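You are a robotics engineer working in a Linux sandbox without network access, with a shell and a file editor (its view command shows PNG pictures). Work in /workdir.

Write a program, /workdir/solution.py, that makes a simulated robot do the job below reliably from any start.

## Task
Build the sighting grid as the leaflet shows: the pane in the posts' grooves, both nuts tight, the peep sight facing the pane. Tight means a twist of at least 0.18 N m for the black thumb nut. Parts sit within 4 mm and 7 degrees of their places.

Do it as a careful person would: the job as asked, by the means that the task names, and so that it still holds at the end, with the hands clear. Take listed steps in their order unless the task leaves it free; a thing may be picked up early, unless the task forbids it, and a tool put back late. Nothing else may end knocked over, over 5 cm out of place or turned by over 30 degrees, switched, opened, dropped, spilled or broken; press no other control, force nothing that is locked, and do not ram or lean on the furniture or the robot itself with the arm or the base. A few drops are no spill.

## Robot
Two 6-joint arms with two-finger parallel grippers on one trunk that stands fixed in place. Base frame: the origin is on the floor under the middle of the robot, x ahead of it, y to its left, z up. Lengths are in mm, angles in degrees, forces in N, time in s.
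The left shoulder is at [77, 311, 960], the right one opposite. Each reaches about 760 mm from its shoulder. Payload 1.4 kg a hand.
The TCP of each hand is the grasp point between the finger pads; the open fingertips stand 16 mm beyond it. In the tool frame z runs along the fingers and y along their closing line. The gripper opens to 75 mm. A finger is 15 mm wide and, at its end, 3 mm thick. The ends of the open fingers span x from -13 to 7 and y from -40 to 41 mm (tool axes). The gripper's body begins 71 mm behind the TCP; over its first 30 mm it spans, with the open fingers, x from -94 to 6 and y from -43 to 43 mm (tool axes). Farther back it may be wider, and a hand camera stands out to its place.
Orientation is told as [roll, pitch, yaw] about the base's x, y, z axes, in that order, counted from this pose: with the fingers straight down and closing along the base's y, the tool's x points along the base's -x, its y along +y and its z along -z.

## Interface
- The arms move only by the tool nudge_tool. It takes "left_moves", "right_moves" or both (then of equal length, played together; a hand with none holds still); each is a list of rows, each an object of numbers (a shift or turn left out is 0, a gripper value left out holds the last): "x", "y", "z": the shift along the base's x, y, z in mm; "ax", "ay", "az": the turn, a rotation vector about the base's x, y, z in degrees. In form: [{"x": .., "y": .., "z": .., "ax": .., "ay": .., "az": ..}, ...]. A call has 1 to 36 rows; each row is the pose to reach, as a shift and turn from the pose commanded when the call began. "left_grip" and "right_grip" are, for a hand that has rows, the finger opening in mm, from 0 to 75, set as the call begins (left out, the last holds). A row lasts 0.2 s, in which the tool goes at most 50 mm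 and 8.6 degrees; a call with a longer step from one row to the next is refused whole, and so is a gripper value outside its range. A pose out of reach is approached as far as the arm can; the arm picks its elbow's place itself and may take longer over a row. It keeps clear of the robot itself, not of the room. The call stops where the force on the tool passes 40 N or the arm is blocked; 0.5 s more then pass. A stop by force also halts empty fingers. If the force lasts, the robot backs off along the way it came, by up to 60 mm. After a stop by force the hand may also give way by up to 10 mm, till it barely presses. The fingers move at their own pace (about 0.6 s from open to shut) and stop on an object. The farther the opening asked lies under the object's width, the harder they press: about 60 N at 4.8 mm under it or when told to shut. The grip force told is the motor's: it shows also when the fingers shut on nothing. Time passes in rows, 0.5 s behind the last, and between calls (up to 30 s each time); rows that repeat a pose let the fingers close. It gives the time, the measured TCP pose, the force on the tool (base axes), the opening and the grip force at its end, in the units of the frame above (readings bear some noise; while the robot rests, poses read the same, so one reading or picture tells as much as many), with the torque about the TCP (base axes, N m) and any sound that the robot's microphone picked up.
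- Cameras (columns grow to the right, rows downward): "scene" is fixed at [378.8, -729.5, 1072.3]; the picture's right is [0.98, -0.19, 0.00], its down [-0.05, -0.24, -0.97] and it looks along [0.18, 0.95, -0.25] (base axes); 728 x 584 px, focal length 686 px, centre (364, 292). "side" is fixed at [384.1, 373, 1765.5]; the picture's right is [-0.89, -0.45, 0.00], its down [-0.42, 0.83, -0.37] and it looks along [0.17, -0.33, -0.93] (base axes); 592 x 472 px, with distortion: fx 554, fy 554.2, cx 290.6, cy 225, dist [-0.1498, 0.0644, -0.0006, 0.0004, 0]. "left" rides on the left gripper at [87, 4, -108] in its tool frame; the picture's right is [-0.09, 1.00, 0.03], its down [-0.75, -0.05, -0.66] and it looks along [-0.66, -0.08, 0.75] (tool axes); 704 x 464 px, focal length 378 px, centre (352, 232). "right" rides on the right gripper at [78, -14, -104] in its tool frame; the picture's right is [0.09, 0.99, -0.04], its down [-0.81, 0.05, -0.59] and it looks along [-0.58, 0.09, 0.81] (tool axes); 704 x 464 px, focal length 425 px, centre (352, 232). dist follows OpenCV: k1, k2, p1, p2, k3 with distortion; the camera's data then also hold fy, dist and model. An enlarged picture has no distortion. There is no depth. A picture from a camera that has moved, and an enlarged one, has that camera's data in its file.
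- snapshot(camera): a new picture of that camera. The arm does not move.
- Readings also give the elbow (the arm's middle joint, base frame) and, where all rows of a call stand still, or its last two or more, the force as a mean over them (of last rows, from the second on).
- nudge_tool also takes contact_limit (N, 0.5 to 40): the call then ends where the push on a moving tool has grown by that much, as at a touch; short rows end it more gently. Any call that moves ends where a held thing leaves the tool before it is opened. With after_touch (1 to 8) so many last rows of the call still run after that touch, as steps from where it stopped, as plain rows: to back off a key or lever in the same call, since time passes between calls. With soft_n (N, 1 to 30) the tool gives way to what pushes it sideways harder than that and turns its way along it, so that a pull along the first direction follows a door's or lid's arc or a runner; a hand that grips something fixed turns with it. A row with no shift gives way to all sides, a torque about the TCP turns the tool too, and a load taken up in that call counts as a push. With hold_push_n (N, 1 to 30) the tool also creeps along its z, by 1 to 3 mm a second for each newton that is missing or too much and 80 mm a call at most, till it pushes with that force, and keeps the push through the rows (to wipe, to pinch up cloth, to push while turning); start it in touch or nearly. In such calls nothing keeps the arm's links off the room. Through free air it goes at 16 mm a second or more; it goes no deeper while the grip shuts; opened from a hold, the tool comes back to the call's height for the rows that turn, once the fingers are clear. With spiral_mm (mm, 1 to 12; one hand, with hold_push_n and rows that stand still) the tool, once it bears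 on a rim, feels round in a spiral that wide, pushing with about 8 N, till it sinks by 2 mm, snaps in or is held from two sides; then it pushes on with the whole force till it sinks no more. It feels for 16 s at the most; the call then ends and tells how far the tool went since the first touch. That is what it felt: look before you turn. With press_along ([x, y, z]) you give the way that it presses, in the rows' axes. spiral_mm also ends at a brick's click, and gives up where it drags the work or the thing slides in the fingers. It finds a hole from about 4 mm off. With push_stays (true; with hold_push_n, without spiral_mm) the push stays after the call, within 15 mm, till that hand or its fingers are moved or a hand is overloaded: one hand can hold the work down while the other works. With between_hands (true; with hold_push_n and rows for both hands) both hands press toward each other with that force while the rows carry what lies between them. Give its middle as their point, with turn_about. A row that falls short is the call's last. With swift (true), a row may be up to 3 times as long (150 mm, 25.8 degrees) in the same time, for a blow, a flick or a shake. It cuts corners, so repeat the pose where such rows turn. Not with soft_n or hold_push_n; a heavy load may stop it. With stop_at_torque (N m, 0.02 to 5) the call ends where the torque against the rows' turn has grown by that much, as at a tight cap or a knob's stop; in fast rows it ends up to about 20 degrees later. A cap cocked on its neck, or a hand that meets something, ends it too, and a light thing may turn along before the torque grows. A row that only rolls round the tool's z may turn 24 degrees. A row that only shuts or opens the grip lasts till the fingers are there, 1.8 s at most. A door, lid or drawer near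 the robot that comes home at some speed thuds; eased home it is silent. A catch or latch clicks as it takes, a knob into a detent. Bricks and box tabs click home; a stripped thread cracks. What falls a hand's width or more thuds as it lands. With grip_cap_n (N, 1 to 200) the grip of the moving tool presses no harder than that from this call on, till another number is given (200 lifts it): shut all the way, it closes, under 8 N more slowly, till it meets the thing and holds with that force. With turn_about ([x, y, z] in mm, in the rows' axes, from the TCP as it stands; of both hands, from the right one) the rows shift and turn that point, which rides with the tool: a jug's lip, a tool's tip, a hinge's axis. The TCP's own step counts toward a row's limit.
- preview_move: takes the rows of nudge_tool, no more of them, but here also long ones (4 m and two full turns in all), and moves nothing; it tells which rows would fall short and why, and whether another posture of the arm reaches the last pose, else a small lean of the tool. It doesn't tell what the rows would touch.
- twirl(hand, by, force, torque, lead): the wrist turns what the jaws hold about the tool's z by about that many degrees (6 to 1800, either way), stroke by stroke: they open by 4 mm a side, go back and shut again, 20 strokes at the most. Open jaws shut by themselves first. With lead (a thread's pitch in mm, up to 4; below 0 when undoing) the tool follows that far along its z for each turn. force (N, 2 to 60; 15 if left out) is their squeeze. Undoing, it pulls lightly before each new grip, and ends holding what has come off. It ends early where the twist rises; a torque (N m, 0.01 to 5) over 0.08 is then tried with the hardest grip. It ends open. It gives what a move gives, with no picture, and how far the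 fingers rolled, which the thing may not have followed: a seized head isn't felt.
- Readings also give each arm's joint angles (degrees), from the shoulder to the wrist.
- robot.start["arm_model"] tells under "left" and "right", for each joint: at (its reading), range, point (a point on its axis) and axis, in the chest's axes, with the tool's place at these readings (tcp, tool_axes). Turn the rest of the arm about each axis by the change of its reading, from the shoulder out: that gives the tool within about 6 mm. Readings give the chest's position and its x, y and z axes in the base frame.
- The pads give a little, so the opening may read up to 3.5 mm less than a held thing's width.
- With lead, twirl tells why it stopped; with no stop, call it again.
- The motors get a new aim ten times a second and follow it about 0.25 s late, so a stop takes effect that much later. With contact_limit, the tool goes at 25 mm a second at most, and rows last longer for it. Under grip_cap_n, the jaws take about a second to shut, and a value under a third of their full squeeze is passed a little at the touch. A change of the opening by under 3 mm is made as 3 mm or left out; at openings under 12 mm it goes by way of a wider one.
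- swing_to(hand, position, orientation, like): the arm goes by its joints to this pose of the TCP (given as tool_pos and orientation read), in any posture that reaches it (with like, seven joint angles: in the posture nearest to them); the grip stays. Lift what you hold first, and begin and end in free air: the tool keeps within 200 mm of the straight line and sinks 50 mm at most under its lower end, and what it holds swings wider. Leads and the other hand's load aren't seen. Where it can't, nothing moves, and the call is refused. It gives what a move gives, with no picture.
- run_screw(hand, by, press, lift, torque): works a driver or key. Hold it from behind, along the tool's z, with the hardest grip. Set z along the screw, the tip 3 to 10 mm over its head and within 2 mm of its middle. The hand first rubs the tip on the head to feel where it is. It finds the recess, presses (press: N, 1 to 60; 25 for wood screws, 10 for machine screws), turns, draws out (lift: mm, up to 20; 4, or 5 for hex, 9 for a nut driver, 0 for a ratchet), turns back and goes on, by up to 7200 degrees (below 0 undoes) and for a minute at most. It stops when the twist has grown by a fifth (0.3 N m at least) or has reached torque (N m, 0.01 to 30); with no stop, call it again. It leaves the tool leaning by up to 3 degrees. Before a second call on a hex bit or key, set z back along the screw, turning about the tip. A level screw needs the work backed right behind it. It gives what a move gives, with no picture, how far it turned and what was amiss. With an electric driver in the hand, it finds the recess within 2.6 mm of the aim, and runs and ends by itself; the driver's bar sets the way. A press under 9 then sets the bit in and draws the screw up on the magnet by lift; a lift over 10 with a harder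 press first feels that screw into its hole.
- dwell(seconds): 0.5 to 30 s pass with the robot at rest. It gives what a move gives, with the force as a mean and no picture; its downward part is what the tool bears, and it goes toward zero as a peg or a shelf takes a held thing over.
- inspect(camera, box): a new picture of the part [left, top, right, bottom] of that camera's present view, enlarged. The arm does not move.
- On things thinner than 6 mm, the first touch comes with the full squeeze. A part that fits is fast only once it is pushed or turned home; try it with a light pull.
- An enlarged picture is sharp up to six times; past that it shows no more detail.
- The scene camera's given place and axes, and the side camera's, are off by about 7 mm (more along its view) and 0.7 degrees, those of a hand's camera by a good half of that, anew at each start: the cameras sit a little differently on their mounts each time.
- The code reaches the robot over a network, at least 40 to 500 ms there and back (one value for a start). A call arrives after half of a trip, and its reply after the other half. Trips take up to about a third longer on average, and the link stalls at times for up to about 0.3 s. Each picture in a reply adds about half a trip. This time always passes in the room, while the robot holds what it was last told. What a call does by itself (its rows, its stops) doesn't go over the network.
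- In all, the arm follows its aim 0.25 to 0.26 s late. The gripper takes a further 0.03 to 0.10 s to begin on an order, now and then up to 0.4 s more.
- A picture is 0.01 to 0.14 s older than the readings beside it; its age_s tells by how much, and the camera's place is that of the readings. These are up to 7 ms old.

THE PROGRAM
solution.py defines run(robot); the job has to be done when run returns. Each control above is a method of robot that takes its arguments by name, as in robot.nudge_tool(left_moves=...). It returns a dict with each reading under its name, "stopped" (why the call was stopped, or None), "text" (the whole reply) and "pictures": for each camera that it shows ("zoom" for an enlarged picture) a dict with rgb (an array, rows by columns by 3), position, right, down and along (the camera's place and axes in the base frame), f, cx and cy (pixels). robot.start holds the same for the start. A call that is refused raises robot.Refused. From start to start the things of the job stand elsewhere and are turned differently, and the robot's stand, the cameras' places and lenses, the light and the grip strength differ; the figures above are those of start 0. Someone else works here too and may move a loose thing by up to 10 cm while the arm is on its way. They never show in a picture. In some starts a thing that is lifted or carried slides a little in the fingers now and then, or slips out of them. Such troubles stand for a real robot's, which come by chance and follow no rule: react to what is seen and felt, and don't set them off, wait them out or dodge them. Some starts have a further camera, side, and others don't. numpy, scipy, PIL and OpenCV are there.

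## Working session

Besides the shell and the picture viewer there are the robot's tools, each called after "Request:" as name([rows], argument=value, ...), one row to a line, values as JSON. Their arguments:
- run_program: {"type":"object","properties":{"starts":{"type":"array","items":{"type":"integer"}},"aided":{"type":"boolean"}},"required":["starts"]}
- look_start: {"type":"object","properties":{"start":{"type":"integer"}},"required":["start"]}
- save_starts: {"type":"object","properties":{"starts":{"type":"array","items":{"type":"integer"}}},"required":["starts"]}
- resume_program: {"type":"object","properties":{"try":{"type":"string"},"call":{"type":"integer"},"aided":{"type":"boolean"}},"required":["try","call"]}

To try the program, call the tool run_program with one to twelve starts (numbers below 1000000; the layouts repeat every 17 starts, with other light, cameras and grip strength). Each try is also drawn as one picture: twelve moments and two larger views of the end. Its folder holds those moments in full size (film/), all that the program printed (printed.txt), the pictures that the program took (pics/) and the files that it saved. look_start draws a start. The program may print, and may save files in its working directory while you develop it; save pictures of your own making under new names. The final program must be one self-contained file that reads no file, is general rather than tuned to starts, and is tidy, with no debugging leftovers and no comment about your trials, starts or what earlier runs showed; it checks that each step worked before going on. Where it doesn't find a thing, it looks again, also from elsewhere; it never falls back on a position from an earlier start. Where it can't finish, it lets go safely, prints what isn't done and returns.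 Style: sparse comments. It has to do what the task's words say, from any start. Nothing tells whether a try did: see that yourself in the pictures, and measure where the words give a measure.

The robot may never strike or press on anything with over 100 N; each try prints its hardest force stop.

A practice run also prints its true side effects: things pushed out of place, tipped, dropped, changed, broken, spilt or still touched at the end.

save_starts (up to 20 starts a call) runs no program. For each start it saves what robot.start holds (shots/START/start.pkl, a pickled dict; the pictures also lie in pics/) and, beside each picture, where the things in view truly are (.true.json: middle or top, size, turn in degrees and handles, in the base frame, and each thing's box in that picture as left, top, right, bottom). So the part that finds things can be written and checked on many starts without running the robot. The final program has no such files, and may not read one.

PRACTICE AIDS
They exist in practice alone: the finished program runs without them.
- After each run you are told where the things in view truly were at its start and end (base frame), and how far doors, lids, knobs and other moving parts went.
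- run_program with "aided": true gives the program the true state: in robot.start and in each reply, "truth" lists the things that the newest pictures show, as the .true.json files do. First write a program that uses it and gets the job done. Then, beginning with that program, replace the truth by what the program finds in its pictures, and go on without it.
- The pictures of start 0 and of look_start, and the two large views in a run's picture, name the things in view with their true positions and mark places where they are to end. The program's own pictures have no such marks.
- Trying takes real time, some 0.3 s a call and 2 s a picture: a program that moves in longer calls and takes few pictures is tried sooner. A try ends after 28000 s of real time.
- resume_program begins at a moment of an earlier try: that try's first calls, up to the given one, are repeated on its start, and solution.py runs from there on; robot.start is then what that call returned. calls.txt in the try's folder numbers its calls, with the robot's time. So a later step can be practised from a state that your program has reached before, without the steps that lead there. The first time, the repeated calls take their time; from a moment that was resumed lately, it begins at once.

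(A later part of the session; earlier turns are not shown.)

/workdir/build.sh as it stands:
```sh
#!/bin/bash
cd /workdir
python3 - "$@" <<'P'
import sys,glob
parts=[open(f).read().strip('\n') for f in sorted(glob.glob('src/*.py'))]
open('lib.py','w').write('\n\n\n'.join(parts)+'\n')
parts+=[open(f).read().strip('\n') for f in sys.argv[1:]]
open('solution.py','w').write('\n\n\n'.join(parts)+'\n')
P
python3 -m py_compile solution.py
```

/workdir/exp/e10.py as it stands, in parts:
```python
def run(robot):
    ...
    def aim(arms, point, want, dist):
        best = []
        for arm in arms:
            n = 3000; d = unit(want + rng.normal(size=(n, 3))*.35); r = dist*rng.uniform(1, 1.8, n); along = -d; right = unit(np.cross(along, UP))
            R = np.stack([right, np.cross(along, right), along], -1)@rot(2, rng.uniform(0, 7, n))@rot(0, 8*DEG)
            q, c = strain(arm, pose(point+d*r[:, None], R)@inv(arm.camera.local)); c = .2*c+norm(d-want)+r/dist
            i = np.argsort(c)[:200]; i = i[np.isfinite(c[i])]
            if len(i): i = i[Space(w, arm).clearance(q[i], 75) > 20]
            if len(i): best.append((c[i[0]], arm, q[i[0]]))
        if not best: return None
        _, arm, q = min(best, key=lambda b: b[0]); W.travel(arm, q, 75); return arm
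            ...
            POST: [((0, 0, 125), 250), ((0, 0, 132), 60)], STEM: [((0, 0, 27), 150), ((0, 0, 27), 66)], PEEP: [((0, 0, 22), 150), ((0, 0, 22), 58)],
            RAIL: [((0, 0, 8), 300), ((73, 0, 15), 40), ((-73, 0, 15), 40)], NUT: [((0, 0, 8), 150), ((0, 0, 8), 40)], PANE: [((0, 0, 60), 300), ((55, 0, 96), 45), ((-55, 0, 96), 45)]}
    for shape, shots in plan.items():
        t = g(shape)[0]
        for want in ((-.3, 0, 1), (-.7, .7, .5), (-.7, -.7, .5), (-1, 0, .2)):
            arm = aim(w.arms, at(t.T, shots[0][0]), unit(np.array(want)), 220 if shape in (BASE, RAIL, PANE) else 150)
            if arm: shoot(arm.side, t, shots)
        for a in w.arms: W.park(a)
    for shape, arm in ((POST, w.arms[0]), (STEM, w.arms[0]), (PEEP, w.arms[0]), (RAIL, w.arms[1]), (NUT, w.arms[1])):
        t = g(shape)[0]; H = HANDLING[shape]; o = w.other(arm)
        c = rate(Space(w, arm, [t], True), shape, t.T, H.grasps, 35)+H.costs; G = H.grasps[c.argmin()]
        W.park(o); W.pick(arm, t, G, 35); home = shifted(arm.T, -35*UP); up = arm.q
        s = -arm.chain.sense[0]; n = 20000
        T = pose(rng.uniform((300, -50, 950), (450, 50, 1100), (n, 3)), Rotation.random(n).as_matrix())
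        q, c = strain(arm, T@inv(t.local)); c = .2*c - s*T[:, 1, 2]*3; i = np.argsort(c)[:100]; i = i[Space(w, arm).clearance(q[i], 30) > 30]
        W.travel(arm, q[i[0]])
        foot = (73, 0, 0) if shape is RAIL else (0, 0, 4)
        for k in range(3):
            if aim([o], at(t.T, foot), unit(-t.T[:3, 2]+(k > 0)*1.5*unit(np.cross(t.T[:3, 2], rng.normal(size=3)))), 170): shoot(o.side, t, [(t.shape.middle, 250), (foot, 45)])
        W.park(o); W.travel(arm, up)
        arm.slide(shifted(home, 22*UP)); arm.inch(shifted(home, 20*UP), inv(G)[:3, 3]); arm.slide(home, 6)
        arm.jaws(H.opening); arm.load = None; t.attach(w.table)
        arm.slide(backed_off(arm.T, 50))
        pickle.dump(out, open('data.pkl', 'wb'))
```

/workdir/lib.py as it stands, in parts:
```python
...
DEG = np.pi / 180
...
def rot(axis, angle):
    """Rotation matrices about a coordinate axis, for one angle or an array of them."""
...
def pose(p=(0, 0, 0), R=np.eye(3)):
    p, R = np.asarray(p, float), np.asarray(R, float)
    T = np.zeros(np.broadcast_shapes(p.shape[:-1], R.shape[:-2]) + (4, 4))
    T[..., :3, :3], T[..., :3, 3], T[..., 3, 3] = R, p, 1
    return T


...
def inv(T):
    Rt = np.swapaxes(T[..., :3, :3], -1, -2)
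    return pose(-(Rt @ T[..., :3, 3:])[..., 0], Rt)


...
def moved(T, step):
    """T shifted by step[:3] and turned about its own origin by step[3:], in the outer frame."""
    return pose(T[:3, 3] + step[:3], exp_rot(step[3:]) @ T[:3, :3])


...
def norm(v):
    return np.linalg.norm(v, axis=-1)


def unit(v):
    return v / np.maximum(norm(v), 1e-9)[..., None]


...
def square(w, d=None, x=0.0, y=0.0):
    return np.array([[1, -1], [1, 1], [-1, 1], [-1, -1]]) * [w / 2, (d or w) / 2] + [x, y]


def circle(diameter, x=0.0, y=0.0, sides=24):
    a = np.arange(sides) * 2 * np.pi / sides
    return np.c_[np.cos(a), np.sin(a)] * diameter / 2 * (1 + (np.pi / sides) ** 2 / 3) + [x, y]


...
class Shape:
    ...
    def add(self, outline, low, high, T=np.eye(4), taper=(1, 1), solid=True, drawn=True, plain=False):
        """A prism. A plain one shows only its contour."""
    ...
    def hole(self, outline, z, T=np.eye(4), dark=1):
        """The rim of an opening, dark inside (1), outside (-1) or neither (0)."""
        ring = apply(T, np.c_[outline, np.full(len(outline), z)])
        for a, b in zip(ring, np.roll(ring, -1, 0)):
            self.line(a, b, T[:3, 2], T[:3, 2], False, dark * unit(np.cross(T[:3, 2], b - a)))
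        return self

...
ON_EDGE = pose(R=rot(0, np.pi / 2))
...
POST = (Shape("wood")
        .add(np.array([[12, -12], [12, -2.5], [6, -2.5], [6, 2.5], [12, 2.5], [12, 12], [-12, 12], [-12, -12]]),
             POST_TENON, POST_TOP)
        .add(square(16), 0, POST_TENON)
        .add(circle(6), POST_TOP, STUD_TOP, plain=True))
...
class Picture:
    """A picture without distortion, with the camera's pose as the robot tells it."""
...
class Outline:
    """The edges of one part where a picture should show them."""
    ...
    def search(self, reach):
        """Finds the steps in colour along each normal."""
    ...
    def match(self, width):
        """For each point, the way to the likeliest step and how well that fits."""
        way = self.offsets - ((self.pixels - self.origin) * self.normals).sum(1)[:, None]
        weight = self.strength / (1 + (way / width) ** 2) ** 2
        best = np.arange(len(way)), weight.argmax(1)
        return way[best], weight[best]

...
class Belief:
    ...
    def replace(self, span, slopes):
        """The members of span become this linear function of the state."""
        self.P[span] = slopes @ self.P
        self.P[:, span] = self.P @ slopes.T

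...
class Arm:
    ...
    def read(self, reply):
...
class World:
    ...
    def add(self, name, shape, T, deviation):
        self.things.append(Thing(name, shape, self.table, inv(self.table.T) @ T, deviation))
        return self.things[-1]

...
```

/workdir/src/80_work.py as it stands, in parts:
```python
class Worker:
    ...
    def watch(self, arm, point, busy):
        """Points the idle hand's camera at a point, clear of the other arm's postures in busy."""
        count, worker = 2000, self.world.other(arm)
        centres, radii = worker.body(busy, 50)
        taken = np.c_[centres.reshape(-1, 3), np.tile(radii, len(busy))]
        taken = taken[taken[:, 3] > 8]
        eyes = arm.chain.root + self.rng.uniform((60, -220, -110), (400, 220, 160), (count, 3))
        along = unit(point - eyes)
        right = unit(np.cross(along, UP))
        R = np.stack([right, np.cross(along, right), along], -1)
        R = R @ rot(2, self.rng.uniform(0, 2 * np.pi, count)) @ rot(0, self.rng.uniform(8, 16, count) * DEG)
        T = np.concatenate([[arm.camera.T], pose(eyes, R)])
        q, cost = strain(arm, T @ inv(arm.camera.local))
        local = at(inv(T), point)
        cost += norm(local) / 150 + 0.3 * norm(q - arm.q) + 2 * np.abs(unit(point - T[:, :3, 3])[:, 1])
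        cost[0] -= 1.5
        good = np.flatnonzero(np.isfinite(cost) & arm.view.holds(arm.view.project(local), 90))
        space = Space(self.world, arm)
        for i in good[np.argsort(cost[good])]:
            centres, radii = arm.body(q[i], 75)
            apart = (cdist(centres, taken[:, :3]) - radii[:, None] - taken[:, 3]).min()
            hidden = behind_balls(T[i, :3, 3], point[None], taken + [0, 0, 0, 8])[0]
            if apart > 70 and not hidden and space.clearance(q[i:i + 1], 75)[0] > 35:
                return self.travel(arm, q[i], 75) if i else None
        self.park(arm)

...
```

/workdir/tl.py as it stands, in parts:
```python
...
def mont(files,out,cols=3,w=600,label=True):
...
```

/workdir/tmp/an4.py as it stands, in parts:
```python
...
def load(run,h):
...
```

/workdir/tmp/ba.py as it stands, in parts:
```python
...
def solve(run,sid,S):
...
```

View /workdir/tmp/a.png

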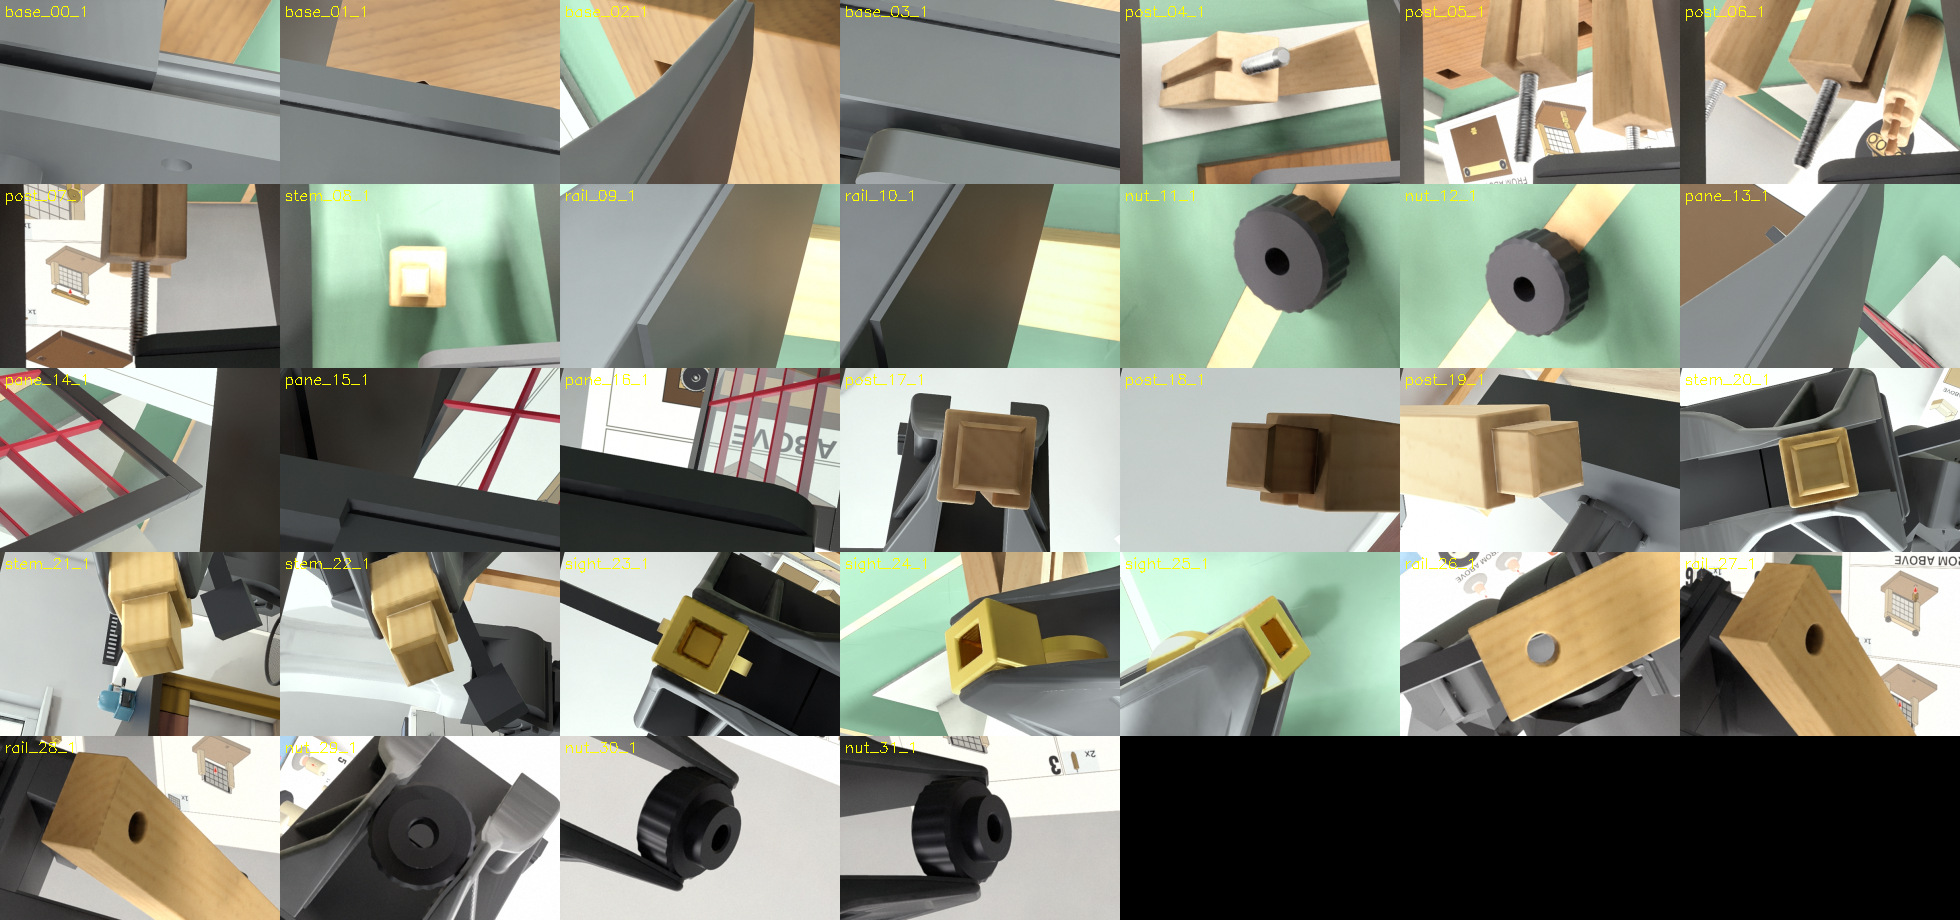

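```bash
cd /workdir && sed -i 's/rot(0, self.rng.uniform(8, 16, count) \* DEG)/rot(0, self.rng.uniform(-20, -10, count) * DEG)/' src/80_work.py && python3 - <<'E'
s=open('exp/e10.py').read()
s=s.replace("rot(0, 8*DEG)","rot(0, -17*DEG)")
s=s[:s.index("    for shape, arm in ((POST")]+"    pickle.dump(out, open('data.pkl', 'wb'))\n"
s=s.replace("rng.normal(size=(n, 3))*.35","rng.normal(size=(n, 3))*.5").replace("[:200]","[:600]")
open('exp/e11.py','w').write(s)
E
./build.sh exp/dbg.py exp/e11.py
```

```text
(no output)
```

Request:
run_program(starts=[13], aided=true)

```text
start 13: the program ran to its end; ended at 259 s after 114 calls; force stops 0; side effects: none; picture: runs/022_start13/film.png
truly, at the start (base frame, mm): grid frame base middle [480.0, 27.0, 757.0], turned -92.0 degrees; grooved post middle [375.0, 255.0, 828.0], turned -179.0 degrees; grooved post middle [437.0, 253.0, 828.0], turned -173.0 degrees; grid pane middle [560.0, -140.0, 804.0], turned 4.0 degrees; top rail middle [296.0, -158.0, 753.0], turned 86.0 degrees; sight stem middle [483.0, 191.0, 772.0], turned 160.0 degrees; peep sight middle [288.0, 121.0, 768.0], turned -64.0 degrees; black thumb nut middle [294.0, 206.0, 754.0], turned -142.0 degrees; black thumb nut middle [595.0, 30.0, 754.0], turned 95.0 degrees; thick thumb middle [351.0, 429.0, 774.0], turned -148.0 degrees; brass column middle [467.0, -284.0, 823.0], turned -135.0 degrees; wrist stand middle [485.0, 558.0, 777.0], turned -46.0 degrees; prism arm middle [362.0, -313.0, 760.0], turned -26.0 degrees; column holder middle [467.0, -284.0, 760.0], turned -135.0 degrees; pane holder middle [560.0, -138.0, 758.0], turned -86.0 degrees; long finger joint middle [425.0, 756.0, 781.0], turned -96.0 degrees
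truly, at the end (base frame, mm): grid frame base middle [480.0, 27.0, 757.0], turned -92.0 degrees; grooved post middle [375.0, 255.0, 828.0], turned -179.0 degrees; grooved post middle [437.0, 253.0, 828.0], turned -173.0 degrees; grid pane middle [560.0, -140.0, 804.0], turned 4.0 degrees; top rail middle [296.0, -158.0, 753.0], turned 86.0 degrees; sight stem middle [483.0, 191.0, 772.0], turned 160.0 degrees; peep sight middle [288.0, 121.0, 768.0], turned -64.0 degrees; black thumb nut middle [294.0, 206.0, 754.0], turned -142.0 degrees; black thumb nut middle [595.0, 30.0, 754.0], turned 95.0 degrees; thick thumb middle [351.0, 429.0, 774.0], turned -148.0 degrees; prism arm middle [362.0, -313.0, 760.0], turned -26.0 degrees; brass column middle [467.0, -284.0, 823.0], turned -135.0 degrees; lucida board middle [462.0, -528.0, 774.0], turned -90.0 degrees; column holder middle [467.0, -284.0, 760.0], turned -135.0 degrees; wrist stand middle [485.0, 558.0, 777.0], turned -46.0 degrees; post holder middle [437.0, 253.0, 756.0], turned -92.0 degrees
```

```bash
cd /workdir && cat > tmp/dim.py <<'E'
from lib import *; from tl import *
np.set_printoptions(precision=2,suppress=True,linewidth=200)
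class S2(Shape):
    counts=None
    def line(self,a,b,f1,f2,plain,dark=(0,0,0)):
        n=20 if norm(b-a)<60 else 100
        if norm(b-a)<4.2: n=4
        k=len(self.__dict__.setdefault('ns',[]))
        if S2.counts: n=S2.counts[k]
        self.ns.append(n)
        points = a + (b - a) * ((np.arange(n) + 0.5) / n)[:, None]
        self.edges = np.vstack([self.edges, np.c_[points, np.tile(np.r_[unit(b - a), f1, f2, dark, plain, norm(b - a) / n], (n, 1))]])
UNDER=pose(R=rot(0,np.pi))
M={'grid frame base':(dict(h=22,sx=73,sy=48,sw=17,ty=-52,tw=13),lambda h,sx,sy,sw,ty,tw:S2('').add(square(200,150),0,h).hole(square(sw,x=sx,y=sy),h,dark=0).hole(square(sw,x=-sx,y=sy),h,dark=0).hole(square(tw,y=ty),h,dark=0)),
'grooved post':(dict(g=2.5,r=6,tl=16,top=126,tw=16,sd=6),lambda g,r,tl,top,tw,sd:S2('').add(np.array([[12,-12],[12,-g],[r,-g],[r,g],[12,g],[12,12],[-12,12],[-12,-12]]),tl,top).add(square(tw),1.2,tl).add(square(tw),0,1.2,taper=(.85,1),plain=True).add(circle(sd),top,154,plain=True).add(circle(sd),154,155,taper=(1,.66),plain=True)),
'sight stem':(dict(tw=12,tl=14,top=44,pw=8),lambda tw,tl,top,pw:S2('').add(square(tw),0,1.2,taper=(.8,1),plain=True).add(square(tw),1.2,tl).add(square(18),tl,top).add(square(pw),top,52).add(square(pw),52,53,taper=(1,.75),plain=True)),
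'peep sight':(dict(h=17,t=2,z=30,d=28,sw=10.5,e=6),lambda h,t,z,d,sw,e:S2('').add(square(18),0,h).add(circle(d,y=z),-t,t,ON_EDGE).hole(square(sw),0,UNDER,0).hole(circle(e,y=z),t,ON_EDGE,0)),
'top rail':(dict(h=15,x=73,d=7.5),lambda h,x,d:S2('').add(square(176,24),0,h).hole(circle(d,x),h).hole(circle(d,-x),h).hole(circle(d,x),0,UNDER)),
'black thumb nut':(dict(c=5,h=16,cd=16,b=6.5),lambda c,h,cd,b:S2('').add(circle(25.7),c,h).add(circle(cd),0,c).hole(circle(b),h).hole(circle(b),0,UNDER)),
'grid pane':(dict(iw=116,ih=94,y=54),lambda iw,ih,y:S2('').add(square(134,3),0,108,solid=False,plain=True).hole(square(iw,ih,y=y),0,ON_EDGE,-1).hole(square(iw,ih,y=-y),0,ON_EDGE@UNDER,-1))}
D=sum((pickle.load(open(f'runs/{r}/data.pkl','rb')) for r in ('021_start1','022_start13')),[])[4:]
def pic(d): p=Picture.__new__(Picture); p.__dict__.update(d); return p
ims=[]
for name,(par,mk) in M.items():
    G=[[[pic(d) for d in ps],eye,T] for k,(n,ps,eye,T) in enumerate(D) if n==name and not(k<13 and name in('top rail','grid pane'))]
    x=np.array(list(par.values()),float); x0=x.copy()
    for width in (4,3,2,1.5,1,1):
        S2.counts=None; s=mk(*x); S2.counts=s.ns
        dE=np.stack([(mk(*(x+.01*e)).edges[:,:3]-s.edges[:,:3])/.01 for e in np.eye(len(x))],-1)
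        n=len(x); H=np.eye(n+6*len(G))*1e-2; g=np.zeros(len(H)); O=[]
        for i,(ps,eye,T) in enumerate(G):
            for p in ps:
                o=Outline(p,eye,s,T,[(s,T,-.15)] if s.solids else [],np.zeros((0,4)))
                if len(o)<5: continue
                o.search(12); r,wt=o.match(width*max(1,.25*o.scale.mean())); idx=cdist(o.points,s.edges[:,:3]).argmin(1)
                J=np.c_[np.einsum('ni,nik->nk',o.rows[:,:3]@T[:3,:3],dE[idx]),o.rows]; b=np.r_[:n,n+6*i:n+6*i+6]
                H[np.ix_(b,b)]+=J.T@(J*wt[:,None]); g[b]+=J.T@(wt*r); O.append(o)
            H[n+6*i+3:n+6*i+6,n+6*i+3:n+6*i+6]+=np.eye(3)*3000
        d=np.linalg.solve(H,g); x+=d[:n]
        for i,e in enumerate(G): e[2]=moved(e[2],d[n+6*i:n+6*i+6])
    print(name,{k:round(float(v),2) for k,v in zip(par,x)},np.sqrt(np.diag(np.linalg.inv(H))[:n]))
    for o in sorted(O,key=lambda o:-o.scale.mean()*(o.match(3)[1].mean()>.3))[:3]:
        im=o.picture.rgb[...,::-1].copy()
        for u,v in o.pixels: cv2.circle(im,(int(u*16),int(v*16)),16,(255,0,255),-1,16,4)
        ims.append(im[:,120:584])
mont(ims,'tmp/a.png',6,330)
E
python3 - < tmp/dim.py && echo ok
```

```text
grid frame base {'h': 21.57, 'sx': 74.11, 'sy': 48.28, 'sw': 17.27, 'ty': -51.86, 'tw': 12.74} [0.07 0.02 0.03 0.02 0.02 0.02]
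grooved post {'g': 2.22, 'r': 6.23, 'tl': 16.41, 'top': 125.78, 'tw': 16.18, 'sd': 5.81} [0.01 0.04 0.03 0.03 0.02 0.02]
sight stem {'tw': 12.24, 'tl': 15.51, 'top': 42.3, 'pw': 8.12} [0.02 0.04 0.04 0.02]
peep sight {'h': 16.64, 't': 2.09, 'z': 29.81, 'd': 28.47, 'sw': 8.75, 'e': 5.98} [0.04 0.01 0.05 0.03 0.02 0.05]
top rail {'h': 14.83, 'x': 73.98, 'd': 7.59} [0.02 0.01 0.01]
black thumb nut {'c': 5.77, 'h': 15.08, 'cd': 15.6, 'b': 6.81} [0.02 0.02 0.02 0.02]
grid pane {'iw': 114.56, 'ih': 85.33, 'y': 58.24} [0.04 0.4  0.21]
ok
```

View /workdir/tmp/a.png

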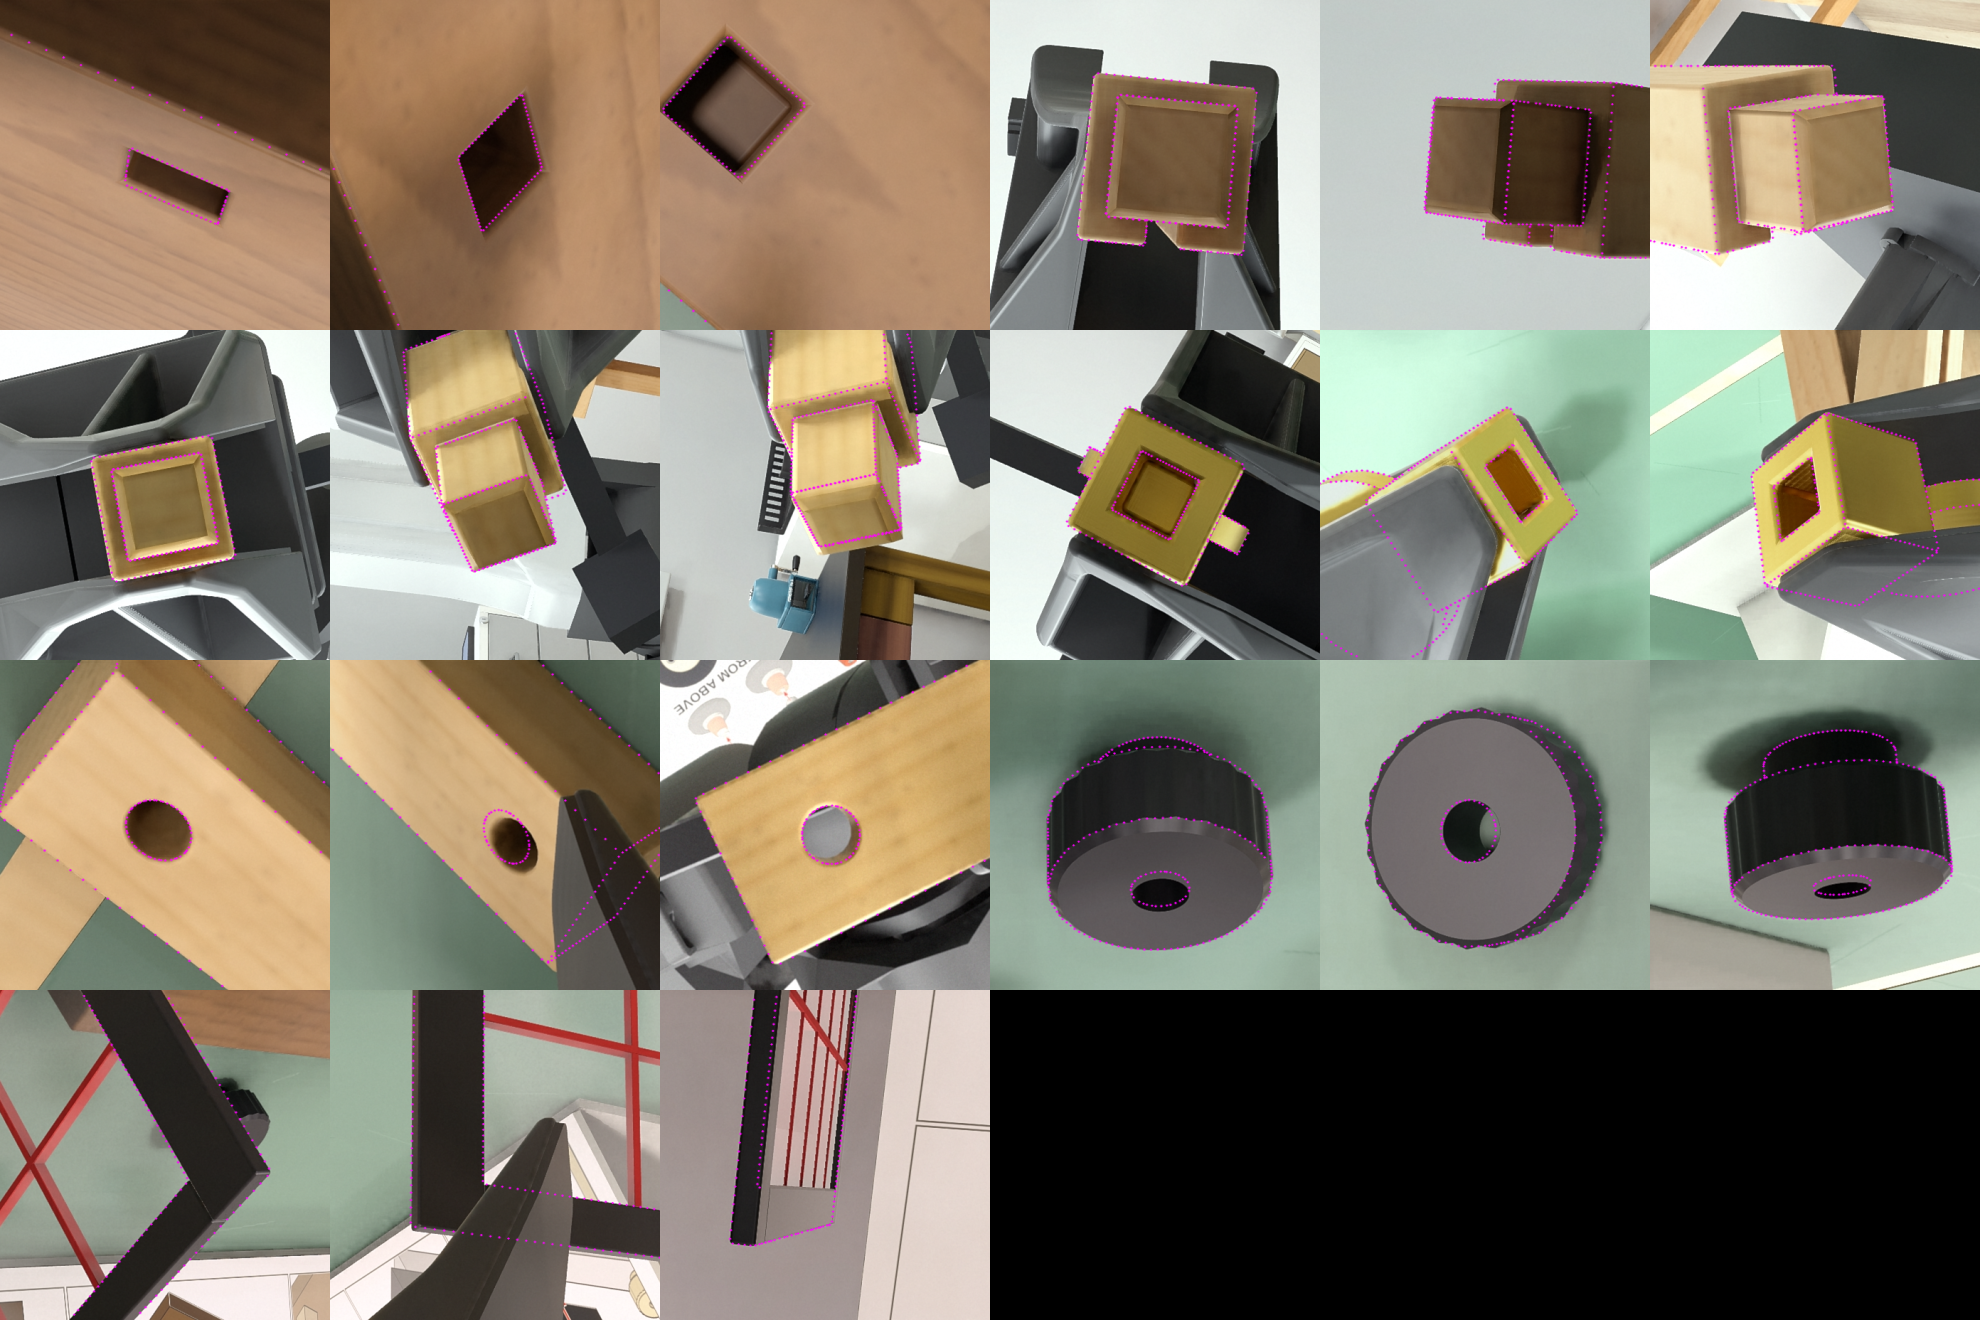

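```bash
cd /workdir && python3 - <<'E'
s=open('tmp/dim.py').read()
a=s.index("M={"); b=s.index("D=sum")
s=s[:a]+'''M={'grooved post':(dict(g=2.2,r=6.2,tl=16,top=126,c=1.5,k=.82,sc=1,sk=.66,st=155),lambda g,r,tl,top,c,k,sc,sk,st:S2('').add(np.array([[12,-12],[12,-g],[r,-g],[r,g],[12,g],[12,12],[-12,12],[-12,-12]]),tl,126).add(square(16),c,tl).add(square(16),0,c,taper=(k,1)).add(circle(5.8),126,st-sc,plain=True).add(circle(5.8),st-sc,st,taper=(1,sk),plain=True)),
'sight stem':(dict(tl=16,top=42,c=1.5,k=.75,pc=1,pk=.75,h=53),lambda tl,top,c,k,pc,pk,h:S2('').add(square(12),0,c,taper=(k,1)).add(square(12),c,tl).add(square(18),tl,top).add(square(8),top,h-pc).add(square(8),h-pc,h,taper=(1,pk))),
'black thumb nut':(dict(c=5.8,h=15,cd=16,b=6.8,k=.92,t=16),lambda c,h,cd,b,k,t:S2('').add(circle(25.7),c,h).add(circle(25.7),h,t,taper=(1,k)).add(circle(cd),0,c).hole(circle(b),t).hole(circle(b),0,UNDER))}
'''+s[b:]
s=s.replace("[:3]:","[:6]:")
open('tmp/dim2.py','w').write(s)
E
python3 - < tmp/dim2.py && echo ok
```

```text
grooved post {'g': 2.21, 'r': 6.23, 'tl': 16.54, 'top': 126.0, 'c': 1.22, 'k': 0.85, 'sc': 0.77, 'sk': 0.9, 'st': 155.01} [ 0.01  0.04  0.04 10.    0.03  0.    0.05  0.02  0.05]
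sight stem {'tl': 15.44, 'top': 41.7, 'c': 0.04, 'k': 0.8, 'pc': 0.04, 'pk': 0.99, 'h': 52.22} [0.08 0.13 0.07 0.   0.05 0.   0.14]
black thumb nut {'c': 5.87, 'h': 15.06, 'cd': 15.59, 'b': 6.86, 'k': 1.0, 't': 15.08} [0.02 0.02 0.02 0.03 0.   0.02]
ok
```

```bash
cd /workdir && python3 - <<'E'
s=open('tmp/dim.py').read()
a=s.index("M={"); b=s.index("D=sum")
s=s[:a]+'''M={'sight stem':(dict(tl=16,top=42,h=53),lambda tl,top,h:S2('').add(square(12),0,1.3,taper=(.8,1),plain=True).add(square(12),1.3,tl,plain=True).add(square(18),tl,top).add(square(8),top,h-1,plain=True).add(square(8),h-1,h,taper=(1,.75),plain=True))}
'''+s[b:]
s=s.replace("[:3]:","[:6]:").replace(",6,330",",3,500")
open('tmp/dim2.py','w').write(s)
E
python3 - < tmp/dim2.py && echo ok
```

```text
sight stem {'tl': 17.02, 'top': 42.46, 'h': 54.08} [0.05 0.11 0.13]
ok
```

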